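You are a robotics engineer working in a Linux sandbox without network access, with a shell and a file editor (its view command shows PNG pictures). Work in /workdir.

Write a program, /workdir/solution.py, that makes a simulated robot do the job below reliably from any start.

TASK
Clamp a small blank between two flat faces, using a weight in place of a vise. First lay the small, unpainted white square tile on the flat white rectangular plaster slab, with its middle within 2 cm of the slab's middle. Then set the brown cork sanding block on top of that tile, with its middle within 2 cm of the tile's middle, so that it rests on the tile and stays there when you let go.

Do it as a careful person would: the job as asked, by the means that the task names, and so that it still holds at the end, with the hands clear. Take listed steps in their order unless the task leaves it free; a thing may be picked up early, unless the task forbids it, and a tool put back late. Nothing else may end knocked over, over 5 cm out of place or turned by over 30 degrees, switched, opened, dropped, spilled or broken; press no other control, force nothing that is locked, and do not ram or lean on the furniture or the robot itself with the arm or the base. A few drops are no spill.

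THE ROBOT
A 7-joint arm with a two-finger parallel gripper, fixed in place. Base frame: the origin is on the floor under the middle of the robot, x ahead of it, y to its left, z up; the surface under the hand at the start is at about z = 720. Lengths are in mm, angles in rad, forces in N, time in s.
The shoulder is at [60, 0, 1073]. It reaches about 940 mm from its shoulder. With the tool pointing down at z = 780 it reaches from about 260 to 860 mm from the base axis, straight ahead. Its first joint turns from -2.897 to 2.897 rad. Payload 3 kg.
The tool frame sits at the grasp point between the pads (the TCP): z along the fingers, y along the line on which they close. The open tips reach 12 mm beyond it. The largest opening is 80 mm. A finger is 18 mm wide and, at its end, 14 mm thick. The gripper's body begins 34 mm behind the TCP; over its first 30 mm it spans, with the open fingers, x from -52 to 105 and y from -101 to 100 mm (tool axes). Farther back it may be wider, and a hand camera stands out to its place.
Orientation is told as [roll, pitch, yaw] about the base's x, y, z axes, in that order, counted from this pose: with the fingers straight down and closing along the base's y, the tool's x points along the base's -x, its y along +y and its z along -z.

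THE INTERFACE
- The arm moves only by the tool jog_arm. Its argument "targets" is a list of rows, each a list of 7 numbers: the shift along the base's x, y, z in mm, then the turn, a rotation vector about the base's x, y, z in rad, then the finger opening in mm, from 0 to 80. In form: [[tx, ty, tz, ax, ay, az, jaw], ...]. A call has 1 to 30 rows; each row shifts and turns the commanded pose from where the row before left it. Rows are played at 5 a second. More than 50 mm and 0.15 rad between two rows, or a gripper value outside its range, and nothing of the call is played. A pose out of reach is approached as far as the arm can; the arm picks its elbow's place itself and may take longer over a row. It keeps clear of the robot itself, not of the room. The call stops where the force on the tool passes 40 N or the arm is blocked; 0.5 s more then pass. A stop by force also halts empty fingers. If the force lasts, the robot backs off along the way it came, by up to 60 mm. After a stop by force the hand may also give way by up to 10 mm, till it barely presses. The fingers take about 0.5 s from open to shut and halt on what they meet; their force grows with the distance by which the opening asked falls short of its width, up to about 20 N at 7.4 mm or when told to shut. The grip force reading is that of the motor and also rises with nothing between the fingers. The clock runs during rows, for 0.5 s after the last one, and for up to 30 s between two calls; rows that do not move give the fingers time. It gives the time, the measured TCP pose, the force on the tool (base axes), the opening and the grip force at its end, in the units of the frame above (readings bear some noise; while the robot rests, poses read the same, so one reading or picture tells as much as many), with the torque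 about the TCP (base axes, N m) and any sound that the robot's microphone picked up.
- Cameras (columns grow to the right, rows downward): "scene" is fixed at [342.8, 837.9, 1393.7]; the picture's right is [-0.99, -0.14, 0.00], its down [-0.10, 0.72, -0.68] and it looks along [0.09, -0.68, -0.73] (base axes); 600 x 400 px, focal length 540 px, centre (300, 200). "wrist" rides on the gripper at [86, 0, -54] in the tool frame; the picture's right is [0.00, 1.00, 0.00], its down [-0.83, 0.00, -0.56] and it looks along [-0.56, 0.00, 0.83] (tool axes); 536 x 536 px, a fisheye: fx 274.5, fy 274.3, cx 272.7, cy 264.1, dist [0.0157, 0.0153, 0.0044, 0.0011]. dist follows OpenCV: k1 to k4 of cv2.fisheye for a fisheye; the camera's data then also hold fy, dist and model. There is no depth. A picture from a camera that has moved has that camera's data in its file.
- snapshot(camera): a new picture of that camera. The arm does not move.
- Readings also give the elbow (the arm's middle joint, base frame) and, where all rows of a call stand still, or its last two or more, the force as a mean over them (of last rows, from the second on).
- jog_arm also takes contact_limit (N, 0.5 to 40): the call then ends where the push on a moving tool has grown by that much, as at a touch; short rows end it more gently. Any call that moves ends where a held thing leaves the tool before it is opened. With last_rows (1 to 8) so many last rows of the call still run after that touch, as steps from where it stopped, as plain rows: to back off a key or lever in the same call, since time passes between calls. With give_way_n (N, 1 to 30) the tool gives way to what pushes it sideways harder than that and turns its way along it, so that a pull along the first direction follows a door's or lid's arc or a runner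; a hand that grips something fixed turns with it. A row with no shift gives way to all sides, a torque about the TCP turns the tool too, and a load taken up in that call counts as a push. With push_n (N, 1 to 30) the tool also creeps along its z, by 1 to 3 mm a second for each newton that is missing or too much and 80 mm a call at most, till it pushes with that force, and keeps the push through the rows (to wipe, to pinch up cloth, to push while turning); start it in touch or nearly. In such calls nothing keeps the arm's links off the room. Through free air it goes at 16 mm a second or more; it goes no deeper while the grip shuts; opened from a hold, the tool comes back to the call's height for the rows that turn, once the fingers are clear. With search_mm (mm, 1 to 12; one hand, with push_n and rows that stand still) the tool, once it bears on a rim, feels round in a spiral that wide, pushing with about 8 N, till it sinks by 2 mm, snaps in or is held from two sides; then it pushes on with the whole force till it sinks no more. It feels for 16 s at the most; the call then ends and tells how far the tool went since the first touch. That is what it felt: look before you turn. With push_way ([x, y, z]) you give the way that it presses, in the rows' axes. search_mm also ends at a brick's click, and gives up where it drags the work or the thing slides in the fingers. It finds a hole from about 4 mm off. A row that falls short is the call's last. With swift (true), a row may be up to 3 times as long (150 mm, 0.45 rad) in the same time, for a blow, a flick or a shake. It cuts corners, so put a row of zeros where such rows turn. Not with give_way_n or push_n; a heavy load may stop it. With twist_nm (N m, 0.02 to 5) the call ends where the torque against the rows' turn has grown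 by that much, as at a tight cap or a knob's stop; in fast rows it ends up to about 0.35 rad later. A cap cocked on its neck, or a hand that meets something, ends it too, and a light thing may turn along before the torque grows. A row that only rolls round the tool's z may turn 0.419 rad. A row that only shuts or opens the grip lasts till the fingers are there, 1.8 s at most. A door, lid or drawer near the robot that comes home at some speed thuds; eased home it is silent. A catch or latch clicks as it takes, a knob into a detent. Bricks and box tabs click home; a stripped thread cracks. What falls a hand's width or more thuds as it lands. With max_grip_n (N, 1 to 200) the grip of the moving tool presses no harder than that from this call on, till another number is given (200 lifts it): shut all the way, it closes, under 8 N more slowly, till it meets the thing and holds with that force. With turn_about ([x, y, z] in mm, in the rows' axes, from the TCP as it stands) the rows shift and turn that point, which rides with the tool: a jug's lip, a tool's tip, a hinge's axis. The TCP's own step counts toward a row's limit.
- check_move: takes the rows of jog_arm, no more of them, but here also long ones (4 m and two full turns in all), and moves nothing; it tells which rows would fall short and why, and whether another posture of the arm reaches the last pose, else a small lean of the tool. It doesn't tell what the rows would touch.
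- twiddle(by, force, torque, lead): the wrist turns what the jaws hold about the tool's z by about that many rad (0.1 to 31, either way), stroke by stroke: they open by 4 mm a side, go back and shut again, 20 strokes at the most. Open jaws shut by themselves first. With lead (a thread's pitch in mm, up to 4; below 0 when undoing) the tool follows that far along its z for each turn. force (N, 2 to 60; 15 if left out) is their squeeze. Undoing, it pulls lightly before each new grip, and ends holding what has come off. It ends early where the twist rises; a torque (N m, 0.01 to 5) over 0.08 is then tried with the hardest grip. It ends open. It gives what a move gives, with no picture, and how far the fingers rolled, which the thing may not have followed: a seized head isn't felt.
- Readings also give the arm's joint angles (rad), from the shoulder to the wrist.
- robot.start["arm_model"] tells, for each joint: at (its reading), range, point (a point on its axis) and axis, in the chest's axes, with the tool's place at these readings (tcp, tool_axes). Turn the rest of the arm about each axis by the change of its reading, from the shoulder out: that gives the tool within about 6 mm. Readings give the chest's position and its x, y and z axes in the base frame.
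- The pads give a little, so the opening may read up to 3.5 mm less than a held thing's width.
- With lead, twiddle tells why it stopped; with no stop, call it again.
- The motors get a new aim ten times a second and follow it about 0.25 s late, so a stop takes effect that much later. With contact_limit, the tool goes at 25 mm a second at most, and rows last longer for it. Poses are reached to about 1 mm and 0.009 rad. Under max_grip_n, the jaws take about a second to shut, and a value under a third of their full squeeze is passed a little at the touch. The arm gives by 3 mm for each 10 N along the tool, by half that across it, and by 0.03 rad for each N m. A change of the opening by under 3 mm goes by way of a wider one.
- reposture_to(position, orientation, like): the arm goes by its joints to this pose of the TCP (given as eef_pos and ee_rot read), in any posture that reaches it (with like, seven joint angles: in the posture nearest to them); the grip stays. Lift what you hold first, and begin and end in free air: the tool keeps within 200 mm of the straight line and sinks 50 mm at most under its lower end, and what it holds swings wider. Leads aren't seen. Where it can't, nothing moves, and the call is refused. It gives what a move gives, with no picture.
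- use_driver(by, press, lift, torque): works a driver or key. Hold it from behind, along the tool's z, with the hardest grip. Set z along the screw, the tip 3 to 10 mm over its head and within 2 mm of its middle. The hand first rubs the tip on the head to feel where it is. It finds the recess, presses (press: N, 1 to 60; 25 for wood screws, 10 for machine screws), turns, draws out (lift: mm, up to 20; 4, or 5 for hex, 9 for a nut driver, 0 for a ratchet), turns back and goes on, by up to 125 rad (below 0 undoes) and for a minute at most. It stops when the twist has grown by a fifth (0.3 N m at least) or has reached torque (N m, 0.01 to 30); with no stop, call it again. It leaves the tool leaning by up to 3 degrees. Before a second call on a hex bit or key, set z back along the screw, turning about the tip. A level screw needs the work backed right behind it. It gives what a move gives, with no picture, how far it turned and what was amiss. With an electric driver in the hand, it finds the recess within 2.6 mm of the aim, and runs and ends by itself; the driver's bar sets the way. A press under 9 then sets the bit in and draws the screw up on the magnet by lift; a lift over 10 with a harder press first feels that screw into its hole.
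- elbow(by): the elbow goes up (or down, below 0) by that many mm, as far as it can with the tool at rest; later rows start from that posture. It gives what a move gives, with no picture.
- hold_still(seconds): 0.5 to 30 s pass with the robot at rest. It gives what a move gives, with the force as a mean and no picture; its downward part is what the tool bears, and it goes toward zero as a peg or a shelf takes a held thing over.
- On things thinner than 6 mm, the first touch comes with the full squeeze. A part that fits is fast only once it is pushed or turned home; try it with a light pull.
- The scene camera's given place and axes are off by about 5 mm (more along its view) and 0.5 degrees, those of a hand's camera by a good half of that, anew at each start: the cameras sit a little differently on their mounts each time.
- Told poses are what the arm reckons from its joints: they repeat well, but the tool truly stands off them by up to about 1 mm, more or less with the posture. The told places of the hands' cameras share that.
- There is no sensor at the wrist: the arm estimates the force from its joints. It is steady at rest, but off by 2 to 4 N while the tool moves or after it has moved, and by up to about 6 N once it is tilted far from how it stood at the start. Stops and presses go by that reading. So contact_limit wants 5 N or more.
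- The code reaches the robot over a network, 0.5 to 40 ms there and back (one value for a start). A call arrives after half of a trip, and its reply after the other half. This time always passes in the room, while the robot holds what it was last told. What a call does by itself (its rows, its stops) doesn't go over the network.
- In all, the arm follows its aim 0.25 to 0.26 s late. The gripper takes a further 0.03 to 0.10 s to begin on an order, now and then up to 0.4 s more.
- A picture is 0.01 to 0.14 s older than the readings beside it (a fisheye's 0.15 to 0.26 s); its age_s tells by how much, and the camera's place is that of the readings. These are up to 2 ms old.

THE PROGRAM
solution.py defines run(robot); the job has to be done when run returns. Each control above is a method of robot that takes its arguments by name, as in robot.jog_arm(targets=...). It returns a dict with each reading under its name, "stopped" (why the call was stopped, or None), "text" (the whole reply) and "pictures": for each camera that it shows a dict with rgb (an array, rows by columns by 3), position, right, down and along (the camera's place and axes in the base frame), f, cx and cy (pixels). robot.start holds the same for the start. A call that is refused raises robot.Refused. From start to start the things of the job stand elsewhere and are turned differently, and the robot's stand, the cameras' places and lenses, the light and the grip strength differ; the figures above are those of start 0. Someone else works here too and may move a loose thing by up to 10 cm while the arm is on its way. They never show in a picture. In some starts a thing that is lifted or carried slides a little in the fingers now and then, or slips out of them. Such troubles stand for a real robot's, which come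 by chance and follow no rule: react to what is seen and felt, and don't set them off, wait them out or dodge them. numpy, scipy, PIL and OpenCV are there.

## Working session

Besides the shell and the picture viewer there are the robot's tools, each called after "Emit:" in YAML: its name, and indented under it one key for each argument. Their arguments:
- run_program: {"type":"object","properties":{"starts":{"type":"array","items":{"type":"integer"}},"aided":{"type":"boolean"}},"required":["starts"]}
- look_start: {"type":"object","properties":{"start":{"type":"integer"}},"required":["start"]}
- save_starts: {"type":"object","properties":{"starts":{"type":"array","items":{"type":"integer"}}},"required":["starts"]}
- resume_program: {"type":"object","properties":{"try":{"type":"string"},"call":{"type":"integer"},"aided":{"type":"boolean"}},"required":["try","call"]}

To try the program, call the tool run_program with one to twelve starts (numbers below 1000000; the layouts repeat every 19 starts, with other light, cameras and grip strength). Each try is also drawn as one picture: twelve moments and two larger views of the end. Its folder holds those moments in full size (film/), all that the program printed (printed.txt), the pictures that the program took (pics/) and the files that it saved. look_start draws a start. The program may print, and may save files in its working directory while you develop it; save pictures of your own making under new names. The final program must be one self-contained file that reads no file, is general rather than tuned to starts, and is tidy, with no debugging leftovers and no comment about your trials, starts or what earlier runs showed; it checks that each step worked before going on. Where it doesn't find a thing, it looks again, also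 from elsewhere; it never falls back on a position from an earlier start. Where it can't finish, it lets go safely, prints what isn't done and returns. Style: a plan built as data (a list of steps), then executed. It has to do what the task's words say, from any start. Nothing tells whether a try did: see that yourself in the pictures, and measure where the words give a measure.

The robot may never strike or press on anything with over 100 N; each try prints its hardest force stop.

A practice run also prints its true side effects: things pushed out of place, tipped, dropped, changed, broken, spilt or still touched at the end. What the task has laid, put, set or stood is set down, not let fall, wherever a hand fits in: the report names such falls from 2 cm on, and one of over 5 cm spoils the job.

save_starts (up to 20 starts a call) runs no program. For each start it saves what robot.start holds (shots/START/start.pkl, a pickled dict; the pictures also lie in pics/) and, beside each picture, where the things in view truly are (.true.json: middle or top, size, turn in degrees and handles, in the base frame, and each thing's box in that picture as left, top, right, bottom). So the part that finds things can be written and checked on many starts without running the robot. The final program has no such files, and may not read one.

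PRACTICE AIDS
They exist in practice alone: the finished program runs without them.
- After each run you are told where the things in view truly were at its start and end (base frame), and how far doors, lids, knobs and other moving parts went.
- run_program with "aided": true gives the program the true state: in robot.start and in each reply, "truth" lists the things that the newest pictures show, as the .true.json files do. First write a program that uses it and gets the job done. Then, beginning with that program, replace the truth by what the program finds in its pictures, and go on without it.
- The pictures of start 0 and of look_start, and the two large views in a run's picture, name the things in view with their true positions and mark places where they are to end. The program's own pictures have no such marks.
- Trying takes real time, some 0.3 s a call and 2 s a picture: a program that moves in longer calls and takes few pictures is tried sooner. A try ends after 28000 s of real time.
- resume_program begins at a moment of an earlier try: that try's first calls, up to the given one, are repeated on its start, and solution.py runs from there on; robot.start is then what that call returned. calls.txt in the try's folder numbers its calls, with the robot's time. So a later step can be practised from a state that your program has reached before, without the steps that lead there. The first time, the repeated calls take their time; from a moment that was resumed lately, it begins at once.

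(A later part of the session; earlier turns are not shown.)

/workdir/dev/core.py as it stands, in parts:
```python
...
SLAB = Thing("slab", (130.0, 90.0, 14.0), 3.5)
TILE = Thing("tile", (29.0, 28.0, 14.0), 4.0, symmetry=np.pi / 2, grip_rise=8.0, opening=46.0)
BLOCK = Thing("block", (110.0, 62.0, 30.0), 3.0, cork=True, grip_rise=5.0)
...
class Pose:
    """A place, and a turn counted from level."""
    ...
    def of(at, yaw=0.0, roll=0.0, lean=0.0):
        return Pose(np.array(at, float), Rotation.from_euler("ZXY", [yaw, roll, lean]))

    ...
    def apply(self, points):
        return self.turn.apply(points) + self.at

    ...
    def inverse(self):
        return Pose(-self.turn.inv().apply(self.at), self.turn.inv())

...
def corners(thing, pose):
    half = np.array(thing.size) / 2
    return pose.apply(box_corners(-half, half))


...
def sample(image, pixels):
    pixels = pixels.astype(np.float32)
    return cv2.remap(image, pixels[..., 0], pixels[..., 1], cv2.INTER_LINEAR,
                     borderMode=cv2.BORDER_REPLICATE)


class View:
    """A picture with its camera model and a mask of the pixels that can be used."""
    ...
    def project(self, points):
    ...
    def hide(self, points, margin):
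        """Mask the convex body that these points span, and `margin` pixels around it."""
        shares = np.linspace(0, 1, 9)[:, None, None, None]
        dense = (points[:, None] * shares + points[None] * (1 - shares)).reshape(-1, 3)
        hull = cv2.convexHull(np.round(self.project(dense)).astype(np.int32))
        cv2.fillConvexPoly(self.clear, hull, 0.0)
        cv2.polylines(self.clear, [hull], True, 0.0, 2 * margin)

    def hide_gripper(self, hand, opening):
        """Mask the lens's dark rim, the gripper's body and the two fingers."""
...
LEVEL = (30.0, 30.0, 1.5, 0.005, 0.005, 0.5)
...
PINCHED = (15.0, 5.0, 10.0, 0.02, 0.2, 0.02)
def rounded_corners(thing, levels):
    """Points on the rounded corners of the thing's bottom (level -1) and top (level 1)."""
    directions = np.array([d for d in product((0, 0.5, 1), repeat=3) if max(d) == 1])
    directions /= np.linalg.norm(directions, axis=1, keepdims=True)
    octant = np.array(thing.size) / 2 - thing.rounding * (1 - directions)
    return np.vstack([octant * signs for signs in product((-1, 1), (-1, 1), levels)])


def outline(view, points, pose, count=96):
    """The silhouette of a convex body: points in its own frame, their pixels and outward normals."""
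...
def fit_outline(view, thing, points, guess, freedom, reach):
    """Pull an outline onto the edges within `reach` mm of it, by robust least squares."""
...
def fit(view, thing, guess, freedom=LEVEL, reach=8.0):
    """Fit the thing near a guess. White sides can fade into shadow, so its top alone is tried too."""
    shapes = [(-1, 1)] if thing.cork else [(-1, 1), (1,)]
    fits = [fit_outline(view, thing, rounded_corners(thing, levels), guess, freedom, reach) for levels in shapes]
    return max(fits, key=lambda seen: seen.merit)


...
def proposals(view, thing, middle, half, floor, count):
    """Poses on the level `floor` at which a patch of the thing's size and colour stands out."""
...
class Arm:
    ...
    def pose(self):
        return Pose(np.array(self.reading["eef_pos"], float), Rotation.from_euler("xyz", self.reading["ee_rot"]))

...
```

```bash
cd /workdir; for s in 1 6 15; do echo == $s; grep -v "rise/move\|hover/move" runs/003_start$s/printed.txt | sed 's/q4,6,7//; s/the force on the tool.*//; s/\/follow//' | head -48 | cut -c1-200; done
```

```text
== 1
  #1 snap scene find/leads
    see slab: [589.5 401.9 727.3] y149 t0.0 s1.00 v1.00 c0.65 err [12.5  1.9  0.3] 0.2 truetilt 0
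  #3 snap wrist find/look
    see slab: [575.  399.  730.2] y149 t0.2 s1.00 v1.00 c0.67 err [-2.  -1.   3.2] -0.1 truetilt 0
  #4 snap scene pick/find/leads
    see tile: 
  #6 snap wrist pick/find/leads/look
    see tile: [786.5 255.6 726.9] y32 t0.0 s1.00 v1.00 c0.41 err [ 5.5  0.6 -0.1] 1.3 truetilt 0
  #8 snap wrist pick/find/look
    see slab: 
    see tile: [781.9 257.1 726.7] y31 t0.0 s0.95 v1.00 c0.64 err [ 0.9  2.1 -0.3] -0.1 truetilt 0
  #9 t18.6 pick/move rows3 [781.3, 256.6, 835.1] [0.002, 0.002, 0.539] w45.9 F[-0.9, 0.5, 1.2]  [1.145, 1.009, -0.204]  
  #10 snap wrist pick/look
    see slab: 
    see tile: [781.8 258.1 727.1] y31 t0.0 s0.81 v1.00 c0.61 err [0.8 3.1 0.1] -0.0 truetilt 0
  #11 t20.5 pick/move rows4 [782.5, 257.5, 789.4] [0.0, -0.005, 0.548] w45.9 F[-0.5, 0.6, 0.5]  [1.115, 0.948, -0.213]  
  #12 t23.8 pick/lower rows14 [781.4, 258.9, 735.1] [0.002, 0.003, 0.539] w45.9 F[0.5, -0.2, 0.6]  [1.028, 0.918, -0.201]  
  #13 t25.1 pick/set_jaw rows3 [781.4, 258.9, 735.0] [0.002, 0.003, 0.539] w0.0 F[0.7, -0.6, 0.9]  [1.028, 0.918, -0.201]  
Could not pick up the tile: the fingers closed to 0 mm, not on the tile's sides.
  #14 t26.2 free_hand/free_hand/let_go/set_jaw rows3 [781.3, 258.9, 735.0] [0.002, 0.003, 0.539] w0.0 F[0.9, -0.8, 0.7]  [1.028, 0.918, -0.201]  
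  #17 snap wrist pick/find/look
    see slab: 
    see tile: [728.2 301.5 726.8] y15 t0.0 s0.98 v1.00 c0.67 err [-1.8  2.5 -0.2] 0.3 truetilt 0 | [950.6 269.6 727.1] y41 t0.0 s1.00 v0.54 c0.59
  #19 snap wrist pick/find/look
    see slab: [575.3 402.5 726.8] y149 t0.0 s1.00 v0.61 c0.70 err [-1.7  2.5 -0.2] -0.1 truetilt 0
    see tile: [729.9 300.4 727.3] y15 t0.0 s0.92 v1.00 c0.64 err [-0.1  1.4  0.3] -0.2 truetilt 0
  #20 t33.6 pick/move rows6 [729.5, 300.1, 834.4] [0.002, 0.0, 0.259] w46.2 F[-0.3, 0.2, 1.2]  [1.379, 0.899, 0.138]  
  #21 snap wrist pick/look
    see slab: 
    see tile: [730.8 301.6 726.9] y15 t0.0 s0.80 v1.00 c0.57 err [ 0.8  2.6 -0.1] -0.1 truetilt 0
  #22 t35.6 pick/move rows4 [730.9, 302.0, 789.8] [0.002, 0.0, 0.26] w46.2 F[1.0, 0.1, 2.1]  [1.342, 0.846, 0.138]  
  #23 t38.9 pick/lower rows14 [731.1, 301.9, 735.2] [0.002, 0.0, 0.26] w46.2 F[0.0, -1.0, 0.6]  [1.283, 0.792, 0.138]  
  #24 t40.2 pick/set_jaw rows3 [731.0, 301.9, 735.0] [0.002, 0.0, 0.26] w28.4 F[0.6, -0.4, 1.0]  [1.283, 0.792, 0.138]  
  #26 t44.2 place/aim/move rows11 [608.5, 457.9, 800.6] [-0.003, -0.002, 1.028] w28.4 F[0.4, -0.9, 1.3]  [1.482, 0.798, -0.272]  
  #27 snap wrist place/aim/look
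    see slab: [574.8 399.3 730. ] y149 t0.0 s1.00 v1.00 c0.75 err [-2.2 -0.7  3. ] 0.1 truetilt 0
  #28 t46.0 place/move rows5 [575.6, 399.1, 800.7] [0.002, 0.004, 1.028] w28.4 F[-0.6, 0.1, 1.1]  [1.791, 0.661, -0.3]  
  #29 t47.1 place/move rows3 [574.3, 399.1, 766.7] [-0.004, 0.0, 1.03] w28.4 F[0.6, 0.2, -0.4]  [1.778, 0.602, -0.291]  
  #30 t50.4 place/lower rows19 [574.8, 399.1, 748.8] [0.005, -0.005, 1.028] w28.4 F[-0.2, -1.4, 1.0]  [1.761, 0.576, -0.297] STOP stopped in row 14: 
  #31 t51.7 place/lower rows7 [575.1, 400.1, 748.8] [-0.002, 0.0, 1.028] w28.4 F[-1.1, -0.2, 2.6]  [1.756, 0.581, -0.288] STOP stopped in row 4: 
  #32 snap wrist place/seated/look
    fit seated slab: moved [0.3 0.7 0.4] inhand [ -0.1  -0.  -18.5] [90.2 -0.  -0.1] s0.95 v0.68 c0.46 err [-1.9 -0.   3.3] 0.1 truetilt 0
  #33 t53.0 place/let_go/set_jaw rows3 [575.2, 399.8, 748.8] [-0.002, 0.0, 1.03] w46.5 F[-0.5, 0.4, 0.9]  [1.758, 0.581, -0.29]  
  #37 snap wrist check/find/look
    see slab: 
    see tile: 
  #38 snap scene check/find/leads
    see tile: 
== 6
  #1 snap scene find/leads
    see slab: [108.4 768.6 727.1] y163 t0.0 s1.00 v1.00 c0.73 err [-8.6 -4.4  0.1] -0.2 truetilt 0
  #3 snap wrist find/look
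    see slab: [117.7 774.3 724.9] y164 t0.1 s1.00 v1.00 c0.59 err [ 0.7  1.3 -2.1] 0.7 truetilt 0
  #4 snap scene pick/find/leads
    see tile: [287.9 761.5 727.1] y3 t0.0 s1.00 v1.00 c0.82 err [-8.1 -6.5  0.1] -1.8 truetilt 0 | [-243.1  211.3  727. ] y79 t0.0 s0.83 v1.00 c0.71 | [-151.8  424.5  727. ] y25 t0.0 s0.76 v1.00 c0.38
  #6 snap wrist pick/find/look
    see slab: [132.1 745.8 727. ] y74 t0.0 s0.68 v0.49 c0.77 err [ 15.1 -27.2  -0. ] 0.6 truetilt 0
    see tile: [295.2 768.4 727.4] y6 t0.0 s1.00 v1.00 c0.51 err [-0.8  0.4  0.4] 0.8 truetilt 0
  #7 t15.8 pick/move rows23 [295.6, 767.9, 835.0] [-0.002, -0.182, 1.67] w45.9 F[-0.8, 1.3, -0.9]  [1.094, 0.855, -0.284]  
  #8 snap wrist pick/look
    see slab: [115.6 771.8 725.6] y163 t0.0 s0.97 v0.81 c0.55 err [-1.4 -1.2 -1.4] 0.5 truetilt 0
    see tile: [293.7 768.8 726.2] y6 t0.0 s1.00 v1.00 c0.68 err [-2.3  0.8 -0.8] 1.5 truetilt 0
  #9 t17.9 pick/move rows4 [293.8, 768.8, 790.3] [-0.002, -0.182, 1.679] w45.9 F[-1.1, 1.6, 0.6]  [1.045, 0.813, -0.295]  
  #10 t21.2 pick/lower rows14 [293.2, 768.9, 735.7] [0.004, -0.176, 1.686] w45.9 F[-0.9, 1.5, 0.4]  [0.93, 0.798, -0.321]  
  #11 t22.6 pick/set_jaw rows3 [293.3, 768.8, 735.7] [0.004, -0.176, 1.686] w0.0 F[-0.5, 1.6, 0.1]  [0.932, 0.798, -0.321]  
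Could not pick up the tile: the fingers closed to 0 mm, not on the tile's sides.
  #12 t23.7 free_hand/free_hand/let_go/set_jaw rows3 [293.3, 768.8, 735.7] [0.004, -0.176, 1.686] w0.0 F[-0.6, 1.7, 0.3]  [0.932, 0.798, -0.321]  
  #15 snap wrist pick/find/look
    see slab: [115.  770.9 725.9] y163 t0.0 s0.98 v1.00 c0.52 err [-2.  -2.1 -1.1] -0.2 truetilt 0
    see tile: [297.7 686.6 727.1] y54 t0.0 s1.00 v1.00 c0.73 err [-2.3 -1.4  0.1] 1.0 truetilt 0
  #17 snap wrist pick/find/look
    see slab: [115.1 771.4 726.4] y163 t0.0 s0.99 v1.00 c0.51 err [-1.9 -1.6 -0.6] 0.2 truetilt 0
    see tile: [298.1 687.3 727.2] y54 t0.0 s0.96 v1.00 c0.69 err [-1.9 -0.7  0.2] 1.0 truetilt 0
  #18 t32.1 pick/move rows10 [297.6, 687.3, 834.1] [-0.002, 0.002, 0.939] w45.5 F[-0.4, 0.9, 0.3]  [1.414, 0.897, 0.41]  
  #19 snap wrist pick/look
    see slab: 
    see tile: [298.7 688.3 726.6] y54 t0.0 s1.00 v1.00 c0.67 err [-1.3  0.3 -0.4] 1.3 truetilt 0
  #20 t34.2 pick/move rows4 [299.3, 688.1, 790.1] [-0.002, 0.002, 0.95] w45.5 F[-0.6, 1.2, 0.5]  [1.381, 0.845, 0.403]  
  #21 t37.5 pick/lower rows14 [299.0, 688.2, 735.7] [-0.002, -0.005, 0.95] w45.5 F[-0.9, 1.4, 0.7]  [1.333, 0.775, 0.412]  
  #22 t38.9 pick/set_jaw rows3 [298.9, 688.1, 735.5] [-0.002, -0.005, 0.95] w27.0 F[-0.8, 1.6, 0.4]  [1.333, 0.775, 0.412]  
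  #24 t44.0 place/aim/move rows16 [177.6, 752.8, 799.6] [0.0, 0.003, -0.293] w27.0 F[-0.1, 1.0, 1.0]  [1.159, 0.948, 1.709]  
  #25 snap wrist place/aim/look
    see slab: [118.5 772.5 723.8] y164 t0.0 s1.00 v0.77 c0.71 err [ 1.5 -0.5 -3.2] 0.6 truetilt 0
  #26 t45.6 place/move rows4 [119.1, 772.5, 798.9] [0.0, 0.003, -0.293] w27.0 F[-0.3, 0.6, 0.1]  [1.044, 1.0, 1.791]  
  #27 t46.8 place/move rows3 [118.1, 772.0, 768.5] [0.007, 0.0, -0.295] w27.0 F[0.2, 2.4, 0.6]  [1.023, 0.96, 1.796]  
  #28 t50.1 place/lower rows20 [118.6, 773.0, 749.5] [-0.005, -0.006, -0.293] w27.0 F[-0.1, 1.7, 1.3]  [0.951, 0.979, 1.796] STOP stopped in row 14: 
  #29 t51.6 place/lower rows7 [118.1, 773.2, 749.5] [-0.003, 0.004, -0.293] w27.0 F[-1.0, 1.4, 0.1]  [0.958, 0.972, 1.792] STOP stopped in row 4: 
  #30 snap wrist place/seated/look
    fit seated slab: moved [-0.2  0.6 -0.1] inhand [  0.4   0.  -25.8] [-179.6   -0.2    0.3] s1.00 v0.60 c0.62 err [ 1.3  0.1 -3.3] 0.6 truetilt 0
  #31 t53.0 place/let_go/set_jaw rows3 [118.2, 772.1, 749.6] [-0.003, 0.004, -0.293] w45.9 F[0.5, 2.0, 0.2]  [0.974, 0.965, 1.792]  
  #35 snap wrist check/find/look
    see slab: 
    see tile: 
  #36 snap scene check/find/leads
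    see tile: [-237.   202.8  727. ] y76 t0.0 s0.83 v1.00 c0.69 err [-355.  -570.2  -14. ] 2.6 truetilt 0
Could not check the tile: the arm did not get there (out of reach).
  #39 t68.4 free_hand/free_hand/let_go/set_jaw rows3 [-232.3, 374.6, 850.2] [0.0, -0.002, 0.531] w45.9 F[-1.2, 2.2, -0.6]  [2.47, 0.494, 1.997]  
== 15
  #1 snap scene find/leads
    see slab: [661.1 564.5 727.1] y49 t0.0 s0.99 v1.00 c0.59 err [6.1 3.5 0.1] 0.6 truetilt 0
  #3 snap wrist find/look
    see slab: [656.6 562.7 724.2] y48 t0.1 s1.00 v0.96 c0.49 err [ 1.6  1.7 -2.8] 0.2 truetilt 0
  #4 snap scene pick/find/leads
    see tile: [690.6 396.9 727. ] y35 t0.0 s0.86 v1.00 c0.35 err [ 9.6 -1.1 -0. ] -1.8 truetilt 0
  #6 snap wrist pick/find/look
    see slab: [659.  560.  724.9] y49 t0.1 s1.00 v0.91 c0.52 err [ 4.  -1.  -2.1] 0.6 truetilt 0
    see tile: [682.7 399.2 727.1] y36 t0.0 s1.00 v1.00 c0.60 err [1.7 1.2 0.1] -1.1 truetilt 0
  #7 t12.9 pick/move rows16 [682.9, 399.6, 835.9] [-0.007, 0.306, -0.944] w46.1 F[2.0, 0.3, -0.7]  [1.276, 1.018, 1.26]  
  #8 snap wrist pick/look
    see slab: [658.3 561.7 722.8] y48 t0.1 s1.00 v0.93 c0.59 err [ 3.3  0.7 -4.2] 0.3 truetilt 0
    see tile: [682.8 400.5 726.9] y37 t0.0 s1.00 v1.00 c0.54 err [ 1.8  2.5 -0.1] 0.1 truetilt 0
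  #9 t14.8 pick/move rows4 [682.8, 400.3, 789.9] [0.0, 0.295, -0.93] w46.1 F[0.6, -1.8, 0.6]  [1.251, 0.955, 1.236]  
  #10 t18.1 pick/lower rows14 [682.9, 400.5, 734.7] [0.002, 0.302, -0.921] w46.1 F[-1.1, -1.1, -0.2]  [1.178, 0.913, 1.208]  
  #11 t19.4 pick/set_jaw rows3 [682.9, 400.5, 734.7] [0.002, 0.302, -0.921] w28.4 F[-1.8, -1.0, -0.5]  [1.178, 0.911, 1.208]  
  #13 t25.4 place/aim/move rows30 [665.9, 429.5, 800.8] [0.005, 0.302, 0.344] w28.4 F[1.4, -1.8, -0.5]  [0.501, 1.567, 0.257]  
  #14 t26.3 place/aim/move rows29 [661.0, 432.7, 801.0] [0.004, 0.3, 0.541] w28.4 F[0.6, -1.8, -0.1]  [0.459, 1.595, 0.086]  
Could not lay the tile on the slab: the arm did not get there (out of reach).
  #15 t30.6 free_hand/free_hand/move rows19 [683.4, 400.6, 799.4] [-0.004, 0.306, -0.92] w28.4 F[0.3, -0.7, -2.8]  [1.241, 0.993, 1.203]  
  #16 t37.1 free_hand/free_hand/lower rows30 [682.9, 400.0, 739.8] [0.004, 0.295, -0.927] w28.4 F[0.2, -1.5, -1.6]  [1.194, 0.916, 1.192]  
  #17 t38.6 free_hand/free_hand/lower rows8 [683.1, 399.9, 734.5] [0.004, 0.295, -0.927] w28.4 F[1.4, -0.8, -0.4]  [1.183, 0.913, 1.19] STOP stopped in row 5: 
  #18 t39.8 free_hand/free_hand/lower rows5 [683.0, 400.9, 734.5] [0.0, 0.298, -0.926] w28.4 F[1.2, -2.9, 0.7]  [1.173, 0.923, 1.192] STOP stopped in row 3: 
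  #19 t41.1 free_hand/free_hand/let_go/set_jaw rows3 [682.2, 400.3, 734.5] [0.0, 0.298, -0.926] w46.4 F[1.4, -0.6, -1.6]  [1.18, 0.92, 1.19]  
  #22 snap wrist pick/find/look
    see slab: 
    see tile: [685.7 402.2 726.7] y37 t0.0 s1.00 v1.00 c0.44 err [ 1.7  1.2 -0.3] -0.3 truetilt 0 | [834.8 500.5 727.2] y44 t0.0 s0.88 v1.00 c0.21
  #23 t46.8 pick/move rows5 [685.3, 402.6, 834.5] [-0.002, 0.304, -0.93] w46.4 F[0.8, -2.0, -1.2]  [1.251, 1.031, 1.236]  
  #24 snap wrist pick/look
    see slab: [658.5 562.  723.5] y48 t0.1 s1.00 v0.93 c0.60 err [ 3.5  1.  -3.5] 0.3 truetilt 0
    see tile: [685.3 403.  726.9] y37 t0.0 s1.00 v1.00 c0.54 err [ 1.3  2.  -0.1] -0.3 truetilt 0
  #25 t48.7 pick/move rows4 [684.7, 403.4, 789.7] [-0.002, 0.304, -0.93] w46.4 F[0.5, -2.8, -0.2]  [1.222, 0.979, 1.22]  
  #26 t52.0 pick/lower rows14 [685.2, 402.8, 735.6] [0.005, 0.293, -0.928] w46.4 F[0.6, -0.1, 0.4]  [1.166, 0.916, 1.204]  
  #27 t53.3 pick/set_jaw rows3 [685.2, 402.8, 735.6] [0.005, 0.293, -0.928] w28.6 F[1.5, 0.0, -0.6]  [1.166, 0.916, 1.204]  
  #29 t59.1 place/aim/move rows30 [668.4, 428.7, 800.1] [-0.003, 0.297, 0.276] w28.2 F[0.8, -1.2, -0.9]  [0.508, 1.555, 0.312]  
  #30 t60.0 place/aim/move rows29 [664.5, 431.3, 800.0] [0.0, 0.295, 0.412] w28.2 F[2.6, -0.4, -2.2]  [0.442, 1.592, 0.195]  
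Could not lay the tile on the slab: the arm did not get there (out of reach).
  #31 t64.0 free_hand/free_hand/move rows17 [685.9, 402.9, 800.5] [-0.002, 0.299, -0.93] w28.2 F[1.4, 0.4, -0.2]  [1.227, 0.986, 1.237]  
  #32 t70.5 free_hand/free_hand/lower rows30 [685.6, 403.2, 740.6] [-0.002, 0.299, -0.93] w28.2 F[1.8, -1.4, 1.0]  [1.161, 0.93, 1.22]  
  #33 t72.0 free_hand/free_hand/lower rows8 [685.4, 402.9, 737.6] [0.002, 0.3, -0.929] w28.2 F[0.4, -0.6, 0.2]  [1.157, 0.927, 1.215] STOP stopped in row 5: 
  #34 t73.2 free_hand/free_hand/lower rows7 [685.6, 402.9, 737.6] [0.0, 0.3, -0.929] w28.2 F[1.1, -2.3, -1.1]  [1.157, 0.927, 1.215] STOP stopped in row 4: 
  #35 t74.5 free_hand/free_hand/let_go/set_jaw rows3 [685.5, 402.9, 737.6] [0.0, 0.3, -0.929] w46.2 F[0.0, -1.6, 0.0]  [1.157, 0.927, 1.215]  
  #38 snap wrist pick/find/look
    see slab: 
    see tile: [687.9 405.3 727.2] y37 t0.0 s1.00 v1.00 c0.46 err [1.9 2.3 0.2] -0.3 truetilt 0 | [840.5 500.6 726.9] y47 t0.0 s0.85 v1.00 c0.21
  #39 t80.2 pick/move rows5 [688.5, 405.3, 834.9] [-0.005, 0.296, -0.928] w46.2 F[-1.0, -1.4, -0.7]  [1.22, 1.042, 1.258]  
  #40 snap wrist pick/look
    see slab: [658.6 560.7 722.2] y48 t0.1 s1.00 v0.96 c0.61 err [ 3.6 -0.3 -4.8] 0.1 truetilt 0
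```

```bash
cd /workdir; grep -n "Could not\|slip\|While" runs/003_start15/printed.txt | head -20; grep -n "truetilt 180" runs/003_start15/printed.txt | head -2 | cut -c1-150; cat > dev/show.py <<'E'
import sys,pickle,cv2,numpy as np
# show.py out cols scale run:n,n,n ...
out,cols,sc=sys.argv[1],int(sys.argv[2]),float(sys.argv[3]); ims=[]
for a in sys.argv[4:]:
    r,ns=a.split(':'); L=pickle.load(open(f'runs/{r}/log.pkl','rb'))
    sel=[e for e in L if (str(e['n']) in ns.split(',') or (not ns[0].isdigit() and ns in e['where']))]
    for e in sel:
        im=cv2.resize(np.ascontiguousarray(e['pic']['rgb'][:,:,::-1]),None,fx=sc,fy=sc,interpolation=cv2.INTER_AREA)
        cv2.putText(im,f"{r[4:]} #{e['n']}",(5,18),0,0.55,(0,255,255),2); ims.append(im)
h=max(i.shape[0] for i in ims); w=max(i.shape[1] for i in ims)
ims=[cv2.copyMakeBorder(i,0,h-i.shape[0],0,w-i.shape[1],0) for i in ims]
while len(ims)%cols: ims.append(ims[0]*0)
cv2.imwrite(out,np.vstack([np.hstack(ims[i:i+cols]) for i in range(0,len(ims),cols)]))
E
python3 dev/show.py dev/a.png 3 1 003_start1:37,78,83 003_start6:35 003_start15:319,6
```

```text
22:Could not lay the tile on the slab: the arm did not get there (out of reach).
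43:Could not lay the tile on the slab: the arm did not get there (out of reach).
64:Could not lay the tile on the slab: the arm did not get there (out of reach).
85:Could not lay the tile on the slab: the arm did not get there (out of reach).
106:Could not lay the tile on the slab: the arm did not get there (out of reach).
127:Could not lay the tile on the slab: the arm did not get there (out of reach).
129:While freeing the hand: the arm did not get there (out of reach).
131:While freeing the hand: the arm did not get there (out of reach).
133:While freeing the hand: the arm did not get there (out of reach).
172:Could not pick up the tile: it slipped out of the fingers.
259:Could not check the tile: the arm did not get there (out of reach).
309:Could not pick up the tile: the arm did not get there (out of reach).
366:Could not pick up the tile: the arm did not get there (out of reach).
426:Could not pick up the tile: the arm did not get there (out of reach).
469:Could not pick up the tile: the arm did not get there (out of reach).
519:Could not pick up the tile: the arm did not get there (out of reach).
177:    see tile: [752.9 491.6 727. ] y44 t0.0 s0.77 v0.69 c0.23 err [356.9 -50.4   0. ] 25.4 truetilt 180
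183:    see tile: [399.9 544.2 727. ] y19 t0.0 s1.00 v1.00 c0.58 err [ 3.9  2.2 -0. ] 0.2 truetilt 180
```

View /workdir/dev/a.png

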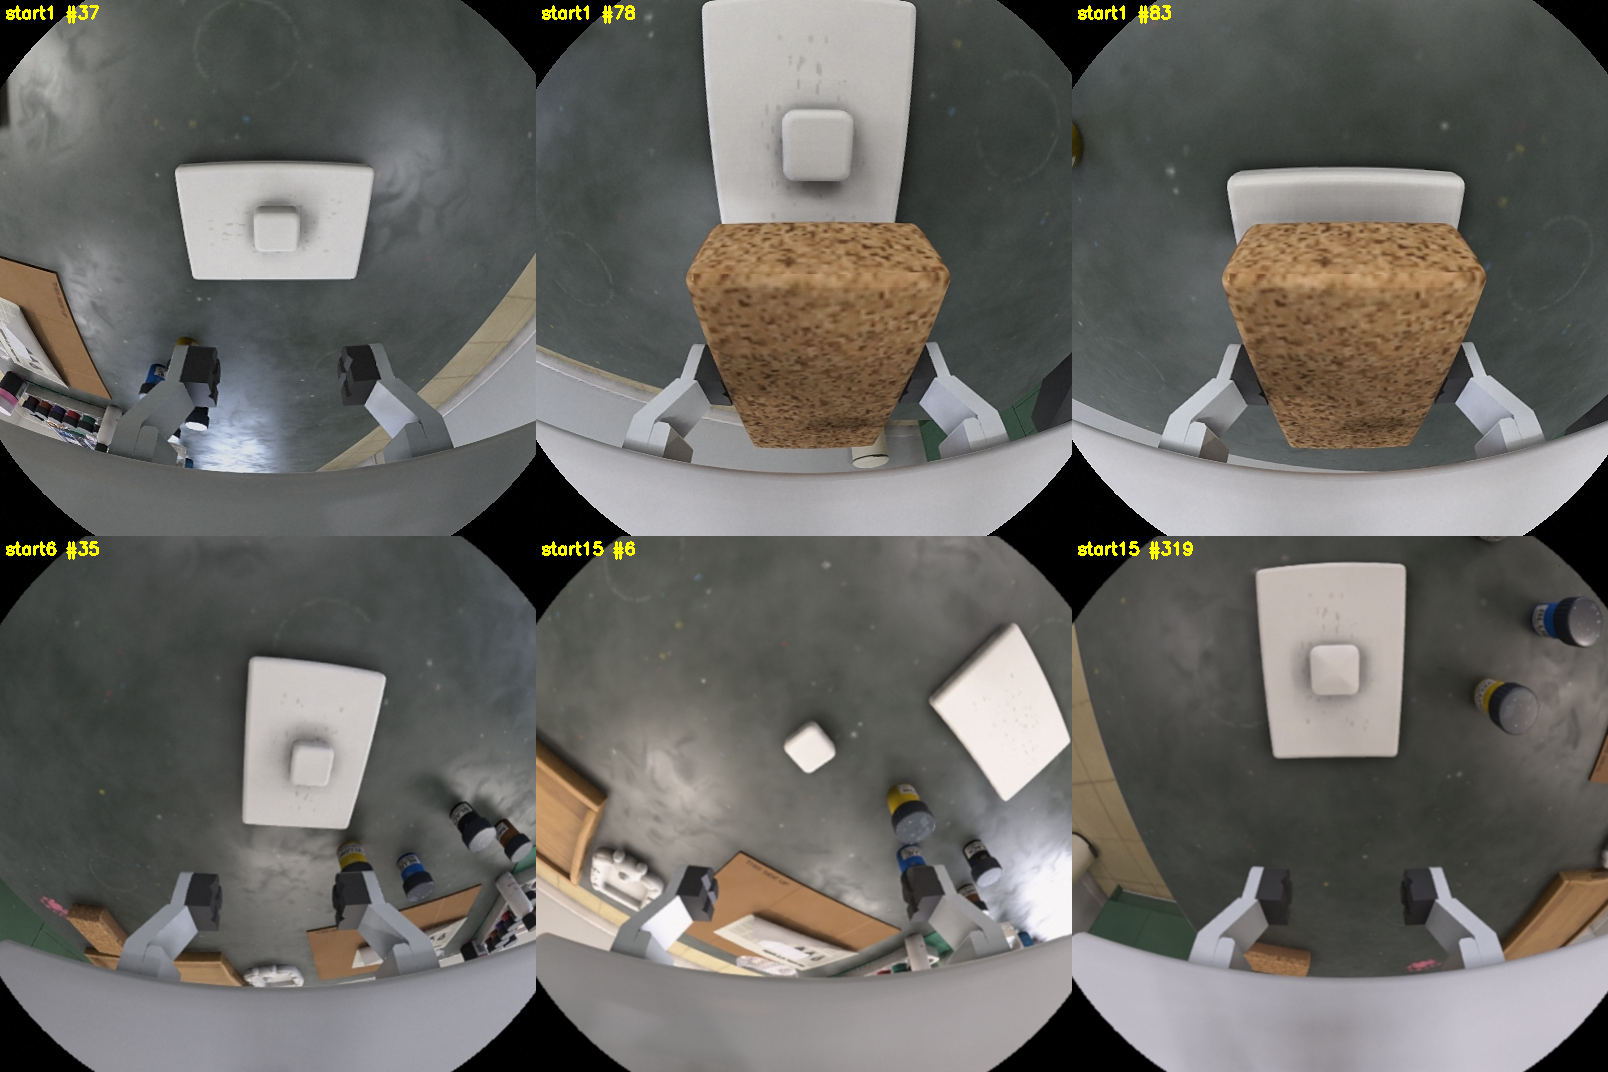

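```bash
cd /workdir; sed -n '122,190p' runs/003_start15/printed.txt | sed 's/q4,6,7//; s/the force on the tool.*//; s/\/follow//' | cut -c1-210; cat > dev/lib.py <<'E'
import sys,pickle,glob; sys.path.insert(0,'dev')
from core import *
import core
NM={'blank tile':TILE,'plaster plaque':SLAB,'sanding block':BLOCK}
BY={t.name:t for t in NM.values()}
def load(r): return {e['n']:e for e in pickle.load(open(f'runs/{r}/log.pkl','rb'))}
def hand(e): return Pose(np.array(e['reading']['eef_pos']),Rotation.from_euler('xyz',e['reading']['ee_rot']))
def P(t): return Pose(np.array(t[0]),Rotation.from_rotvec(t[1]))
def truth(e): return {NM[t['name']]:Pose.of(t['centre'],np.radians(t['yaw'])) for t in (e['truth'] or []) if t['name'] in NM}
def view(e,hide=True):
    v=View(e['pic'])
    if e['cam']=='wrist':
        v.hide_gripper(hand(e),e['reading']['width'])
        if hide and e['holding']: v.hide(corners(BY[e['holding']],hand(e)*P(e['held'])),8)
    return v
def surf(view,thing,pose):
    length, width, height = thing.size
    x, y = np.meshgrid(np.linspace(-0.36, 0.36, 32) * length, np.linspace(-0.33, 0.33, 20) * width)
    grid = np.column_stack([x.ravel(), y.ravel(), np.full(x.size, height / 2)])
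    pixels = view.project(pose.apply(grid)).reshape(*x.shape, 2)
    seen = sample(view.clear, pixels) > 0.99
    if seen.sum()<5: return (0,0,0,0)
    grey = np.log(sample(view.rgb, pixels).mean(axis=2) + 10)
    g=np.abs(grey - cv2.GaussianBlur(grey, (0, 0), 2))[seen]
    return np.round([np.median(sample(view.brownness, pixels)[seen]),np.median(g),np.percentile(g,25),np.median(grey[seen])],3)
E
python3 - <<'E'
import sys; sys.path.insert(0,'dev')
from lib import *
for r,n in [('003_start1',37),('003_start1',78),('003_start6',35),('003_start15',319),('003_start6',6)]:
    e=load(r)[n]; v=view(e); T=truth(e)
    print(r,n)
    for th,fl in((SLAB,720),(TILE,734)):
        pr=proposals(v,th,T[SLAB].at[:2],60,fl,8)
        print('  ',th.name,[np.round(p.at-T[th].at)[:2].tolist() for p in pr])
        x=fit(v,th,T[th]); print('      ',np.round(x.pose.at-T[th].at,1),x.support,x.visible,x.contrast,surf(v,th,x.pose))
E
```

```text
  #90 t183.1 pick/lower rows14 [693.8, 410.5, 735.8] [0.007, 0.298, -0.934] w46.4 F[0.1, -0.4, 0.1]  [1.079, 0.942, 1.265]  
  #91 t184.4 pick/set_jaw rows3 [693.9, 410.5, 735.3] [0.007, 0.298, -0.934] w28.4 F[-0.2, -2.3, 2.7]  [1.077, 0.941, 1.264]  
  #92 t185.7 pick/rise/move rows4 [693.7, 410.0, 800.3] [0.007, 0.298, -0.934] w28.4 F[-0.1, -2.3, -2.4]  [1.166, 0.993, 1.283]  
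  #93 t189.6 place/aim/move rows30 [678.6, 429.2, 799.5] [0.0, 0.3, -0.05] w28.4 F[2.3, -3.8, -0.6]  [0.433, 1.546, 0.606]  
  #94 t190.3 place/aim/move rows29 [676.4, 428.8, 800.3] [0.0, 0.3, 0.017] w28.2 F[1.4, 0.9, -1.9]  [0.497, 1.527, 0.546]  
Could not lay the tile on the slab: the arm did not get there (out of reach).
  #95 t191.6 free_hand/free_hand/move rows27 [675.6, 426.9, 800.0] [0.004, 0.3, 0.08] w28.2 F[1.1, -1.7, -0.2]  [0.447, 1.56, 0.492]  
While freeing the hand: the arm did not get there (out of reach).
  #96 t193.3 free_hand/free_hand/move rows27 [673.4, 423.8, 800.5] [0.004, 0.3, 0.21] w28.2 F[0.7, -1.0, -0.8]  [0.48, 1.562, 0.374]  
While freeing the hand: the arm did not get there (out of reach).
  #97 t194.6 free_hand/free_hand/move rows25 [672.9, 421.6, 801.0] [0.005, 0.302, 0.279] w28.2 F[0.4, 0.7, -2.1]  [0.456, 1.583, 0.307]  
While freeing the hand: the arm did not get there (out of reach).
  #98 t195.9 pick/find/hover/rise/move rows4 [672.2, 422.1, 849.5] [0.005, 0.302, 0.278] w28.2 F[1.5, -1.2, -0.6]  [0.6, 1.585, 0.309]  
  #99 t197.4 pick/find/hover/move rows5 [690.4, 407.4, 850.4] [-0.007, -0.005, 0.25] w28.2 F[-0.3, 1.7, -1.8]  [1.272, 0.97, 0.349]  
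  #100 snap wrist pick/find/look
    see slab: [658.8 560.  724.9] y49 t0.1 s0.98 v1.00 c0.52 err [ 3.8 -1.  -2.1] 0.5 truetilt 0
    see tile: 
  #101 snap scene pick/find/leads
    see tile: [827.4 177.1 727. ] y14 t0.0 s0.82 v1.00 c0.52 err [ 132.4 -232.9 -112. ] -0.2 truetilt 16 | [850.1 176.8 727. ] y14 t0.0 s0.83 v1.00 c0.43 | [841.6 112.5 727.1] y85 t0.0 s0.77 v1.00 c0.34
  #102 t202.9 pick/find/hover/move rows13 [790.1, 168.5, 849.8] [0.0, 0.004, -0.094] w28.2 F[0.4, -0.7, -2.1]  [1.272, 0.976, 0.302]  
  #103 snap wrist pick/find/look
    see slab: 
    see tile: 
  #104 t204.3 pick/find/hover/move rows2 [792.6, 163.9, 849.9] [0.0, 0.003, -0.103] w28.2 F[0.6, 1.4, -3.3]  [1.264, 0.979, 0.302]  
  #105 snap wrist pick/find/look
    see slab: 
    see tile: 
  #106 t208.6 pick/find/leads/hover/move rows16 [551.1, 268.7, 979.7] [0.002, 0.0, 0.178] w28.1 F[3.4, 0.2, -1.6]  [2.136, 0.862, 0.33]  
  #107 snap wrist pick/find/leads/look
    see tile: [758.1 497.  727. ] y76 t0.0 s0.91 v1.00 c0.21 err [ 202.1  227.  -238. ] -24.0 truetilt 15
  #108 t213.6 pick/find/hover/move rows13 [671.2, 434.3, 850.8] [0.0, -0.004, 0.297] w28.1 F[-0.6, 0.4, -2.3]  [1.279, 0.967, 0.363]  
  #109 snap wrist pick/find/look
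    see slab: [658.1 561.4 723.8] y48 t0.1 s1.00 v1.00 c0.51 err [ 3.1  0.4 -3.2] 0.4 truetilt 0
    see tile: 
  #110 snap scene pick/find/leads
    see tile: [822.8 143.2 727. ] y79 t0.0 s0.70 v1.00 c0.43 err [ 146.8 -293.8 -107. ] -28.1 truetilt 11
  #111 t220.1 pick/find/hover/move rows16 [797.0, 138.3, 849.5] [0.002, -0.004, -0.138] w28.1 F[1.5, 2.7, -3.0]  [1.279, 0.963, 0.311]  
  #112 snap wrist pick/find/look
    see slab: 
    see tile: 
  #113 t224.9 pick/find/leads/hover/move rows18 [608.8, -111.0, 979.9] [-0.004, 0.006, -0.526] w27.9 F[0.7, 1.0, -1.3]  [2.131, 0.871, 0.3]  
  #114 snap wrist pick/find/leads/look
    see tile: 
  #115 snap scene pick/find/leads
    see tile: 
  #116 t235.2 pick/find/leads/hover/move rows30 [323.7, 494.5, 980.1] [0.003, -0.002, 0.752] w27.9 F[2.4, -1.2, -2.6]  [2.136, 0.86, 0.386]  
  #117 t237.1 pick/find/leads/hover/move rows7 [263.2, 521.9, 979.9] [0.004, 0.002, 0.874] w27.9 F[1.7, -1.3, -0.3]  [2.133, 0.867, 0.393]  
  #118 snap wrist pick/find/leads/look
    see tile: [785.6 479.3 727.1] y47 t0.0 s0.73 v1.00 c0.63 err [ 519.6  -46.7 -233.9] -3.0 truetilt 9 | [799.6 475.7 726.9] y72 t0.0 s0.68 v1.00 c0.52
  #119 t241.9 pick/find/hover/move rows25 [397.1, 521.9, 937.1] [0.0, 0.004, 0.677] w0.0 F[2.7, -0.8, -1.7]  [1.922, 0.859, 0.44] STOP stopped in row 11: the held thing left the tool; the commanded pose is now 
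Could not pick up the tile: it slipped out of the fingers.
  #120 t243.2 free_hand/free_hand/let_go/set_jaw rows3 [394.0, 524.5, 938.7] [0.002, 0.002, 0.679] w45.7 F[0.5, 0.1, -1.5]  [1.922, 0.859, 0.443]  
  #121 t247.3 pick/find/hover/move rows18 [688.8, 407.1, 849.7] [0.002, -0.002, 0.246] w45.7 F[-0.3, 0.5, -0.8]  [1.281, 0.97, 0.4]  
  #122 snap wrist pick/find/look
    see slab: [659.6 560.4 724.9] y48 t0.2 s1.00 v1.00 c0.52 err [ 4.6 -0.6 -2.1] 0.1 truetilt 0
    see tile: [752.9 491.6 727. ] y44 t0.0 s0.77 v0.69 c0.23 err [356.9 -50.4   0. ] 25.4 truetilt 180
  #123 t249.2 pick/find/hover/move rows3 [671.8, 434.4, 849.8] [0.002, -0.004, 0.29] w45.7 F[1.5, -3.0, -1.4]  [1.274, 0.972, 0.405]  
  #124 snap wrist pick/find/look
    see slab: [657.9 562.2 723.9] y48 t0.1 s1.00 v1.00 c0.51 err [ 2.9  1.2 -3.1] 0.4 truetilt 0
    see tile: 
  #125 snap scene pick/find/leads
    see tile: [399.9 544.2 727. ] y19 t0.0 s1.00 v1.00 c0.58 err [ 3.9  2.2 -0. ] 0.2 truetilt 180
  #126 t255.7 pick/find/hover/move rows16 [400.0, 543.6, 850.5] [-0.007, 0.0, 0.688] w45.7 F[2.8, -1.2, -0.7]  [1.852, 0.735, 0.49]  
  #127 snap wrist pick/find/look
    see slab: 
    see tile: [397.3 541.5 727.4] y20 t0.0 s1.00 v1.00 c0.57 err [ 1.3 -0.5  0.4] 1.0 truetilt 180
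  #128 t260.8 pick/move rows19 [397.4, 541.4, 834.5] [0.002, 0.246, 1.916] w45.7 F[1.2, 1.1, -0.8]  [1.695, 1.021, -0.525]  
  #129 snap wrist pick/look
    see slab: 
003_start1 37
   slab [[-3.0, 0.0], [-60.0, 27.0]]
       [-2.5 -1.8  2.8] 1.0 1.0 0.67248976 [0.018 0.016 0.006 5.338]
   tile [[49.0, -4.0], [23.0, -50.0], [-27.0, 42.0], [-55.0, -4.0], [3.0, -40.0], [-37.0, -16.0], [-5.0, 28.0], [-39.0, 20.0]]
       [-0.7  0.8  0.1] 1.0 1.0 0.16783196 [1.700e-02 2.000e-03 1.000e-03 5.342e+00]
003_start1 78
   slab [[21.0, -15.0]]
       [ 0.3 -2.4  2.6] 1.0 0.4375 0.9196103 [0.047 0.02  0.007 5.228]
   tile [[53.0, 0.0], [27.0, -44.0], [7.0, 28.0], [9.0, -34.0], [-19.0, -16.0], [33.0, 12.0], [43.0, -20.0], [1.0, -4.0]]
       [ 0.5 -3.1  2.1] 1.0 1.0 0.22596323 [5.600e-02 3.000e-03 2.000e-03 5.209e+00]
003_start6 35
   slab [[0.0, 0.0], [57.0, -27.0]]
       [ 0.6 -0.3 -2.5] 1.0 1.0 0.66971076 [0.056 0.015 0.006 5.317]
   tile [[-57.0, -12.0], [-43.0, 36.0], [39.0, 10.0], [23.0, -36.0], [-37.0, -20.0], [-49.0, 12.0], [-23.0, 30.0], [19.0, 16.0]]
       [ 1.3  0.3 -0.9] 1.0 1.0 0.15356189 [5.700e-02 2.000e-03 1.000e-03 5.329e+00]
003_start15 319
   slab [[6.0, 0.0]]
       [ 2.2 -1.9 -4.4] 1.0 1.0 0.73694444 [0.131 0.016 0.006 5.238]
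   tile [[-41.0, -13.0], [-5.0, -45.0], [51.0, 17.0], [13.0, 49.0], [-27.0, -27.0], [37.0, 3.0], [9.0, -31.0], [-1.0, 35.0]]
       [ 1.9 -1.4 -1.1] 1.0 1.0 0.22986561 [1.290e-01 4.000e-03 2.000e-03 5.276e+00]
003_start6 6
   slab [[30.0, -12.0], [-60.0, -60.0], [-60.0, 3.0], [-33.0, 60.0]]
       [ 1.7 -2.  -0.2] 0.975609756097561 0.4270833333333333 0.7746936 [5.900e-02 6.000e-03 3.000e-03 5.274e+00]
   tile [[-139.0, -37.0], [-123.0, 9.0], [-153.0, 19.0], [-127.0, -11.0], [-153.0, -9.0], [-141.0, 55.0], [-239.0, -55.0], [-219.0, -55.0]]
       [ 0.3  0.6 -0.3] 1.0 1.0 0.5153923 [6.100e-02 2.000e-03 1.000e-03 5.348e+00]
```

```bash
cd /workdir; cat > dev/t3.py <<'E'
import sys; sys.path.insert(0,'dev')
from lib import *
from dataclasses import replace
def draw(v,th,pose,levels,size=520):
    rim,pix,nrm=outline(v,rounded_corners(th,levels),pose)
    c=(pix.max(0)+pix.min(0))/2; h=int((pix.max(0)-pix.min(0)).max()*0.62); c=np.round(c).astype(int); k=size/(2*h)
    im=cv2.getRectSubPix(np.ascontiguousarray(v.picture['rgb']),(2*h,2*h),(float(c[0]-0.5),float(c[1]-0.5)))
    im=cv2.resize(im,(size,size),interpolation=cv2.INTER_CUBIC)[:,:,::-1].copy()
    ok=sample(v.clear,pix[None])[0]>0.99
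    for q,o in zip(pix,ok): cv2.circle(im,tuple(((q-c+h+0.5)*k).astype(int)),2,(0,0,255) if o else (255,0,0),-1)
    return im
if __name__=='__main__':
    L=load('003_start1'); e=L[78]; v=view(e,False); H=hand(e)
    for r in (1.5,3,4.5,6,8):
        th=replace(BLOCK,rounding=r)
        x=fit(v,th,H*Pose.of([0,0,-5]),PINCHED,12); h=H.inverse()*x.pose
        print(r,np.round(h.at,1),np.round(np.degrees(h.angles),1),x.support)
    x=fit(v,BLOCK,H*Pose.of([0,0,-5]),PINCHED,12)
    ims=[draw(v,BLOCK,x.pose,(-1,1))]
    for n in (10,21):
        e=L[n]; v=view(e); x=fit(v,TILE,truth(e)[TILE]); ims.append(draw(v,TILE,x.pose,(1,)))
        for r in (2,3,4,5,6):
            th=replace(TILE,rounding=r)
            print(n,r,[(np.round(y.pose.at-truth(e)[TILE].at,1),round(y.support,2)) for y in [fit_outline(v,th,rounded_corners(th,l),truth(e)[TILE],LEVEL,7) for l in ((1,),(-1,1))]])
    cv2.imwrite('dev/a.png',np.hstack(ims))
E
python3 dev/t3.py
```

```text
1.5 [ 2.1  3.6 -2.3] [ 0.2 -0.2 -5.4] 1.0
3 [ 1.7  3.5 -3.1] [ 0.2 -0.2 -3.1] 1.0
4.5 [ 0.6  3.5 -1.6] [ 0.3 -0.1 -3.6] 1.0
6 [-0.5  3.5 -0.4] [ 0.3 -0.1 -3.9] 1.0
8 [-2.2  3.4  2.5] [ 0.2 -0.1 -5.7] 1.0
10 2 [(array([0.3, 1.5, 1. ]), np.float64(1.0)), (array([0.4, 1.6, 0.6]), np.float64(0.77))]
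10 3 [(array([0.6, 1.6, 0.9]), np.float64(1.0)), (array([0.8, 1.7, 0.8]), np.float64(0.77))]
10 4 [(array([0.9, 2.4, 0.8]), np.float64(1.0)), (array([1.1, 2.5, 0.5]), np.float64(0.83))]
10 5 [(array([1.1, 2.8, 0.7]), np.float64(1.0)), (array([1.6, 3.2, 0.3]), np.float64(1.0))]
10 6 [(array([1.5, 3.3, 0.6]), np.float64(0.97)), (array([ 2.2,  3.8, -0. ]), np.float64(0.97))]
21 2 [(array([-0.3,  1.2,  0.7]), np.float64(0.99)), (array([-0. ,  1.2,  0.5]), np.float64(0.88))]
21 3 [(array([0.1, 1.3, 0.8]), np.float64(0.99)), (array([0. , 1.2, 0.9]), np.float64(0.89))]
21 4 [(array([0.6, 1.2, 0.9]), np.float64(0.99)), (array([0.4, 1.8, 0.8]), np.float64(0.89))]
21 5 [(array([1. , 2.2, 0.5]), np.float64(0.99)), (array([1.4, 2.3, 0.3]), np.float64(1.0))]
21 6 [(array([1.5, 2.5, 0.5]), np.float64(0.97)), (array([2.1, 2.7, 0. ]), np.float64(0.97))]
```

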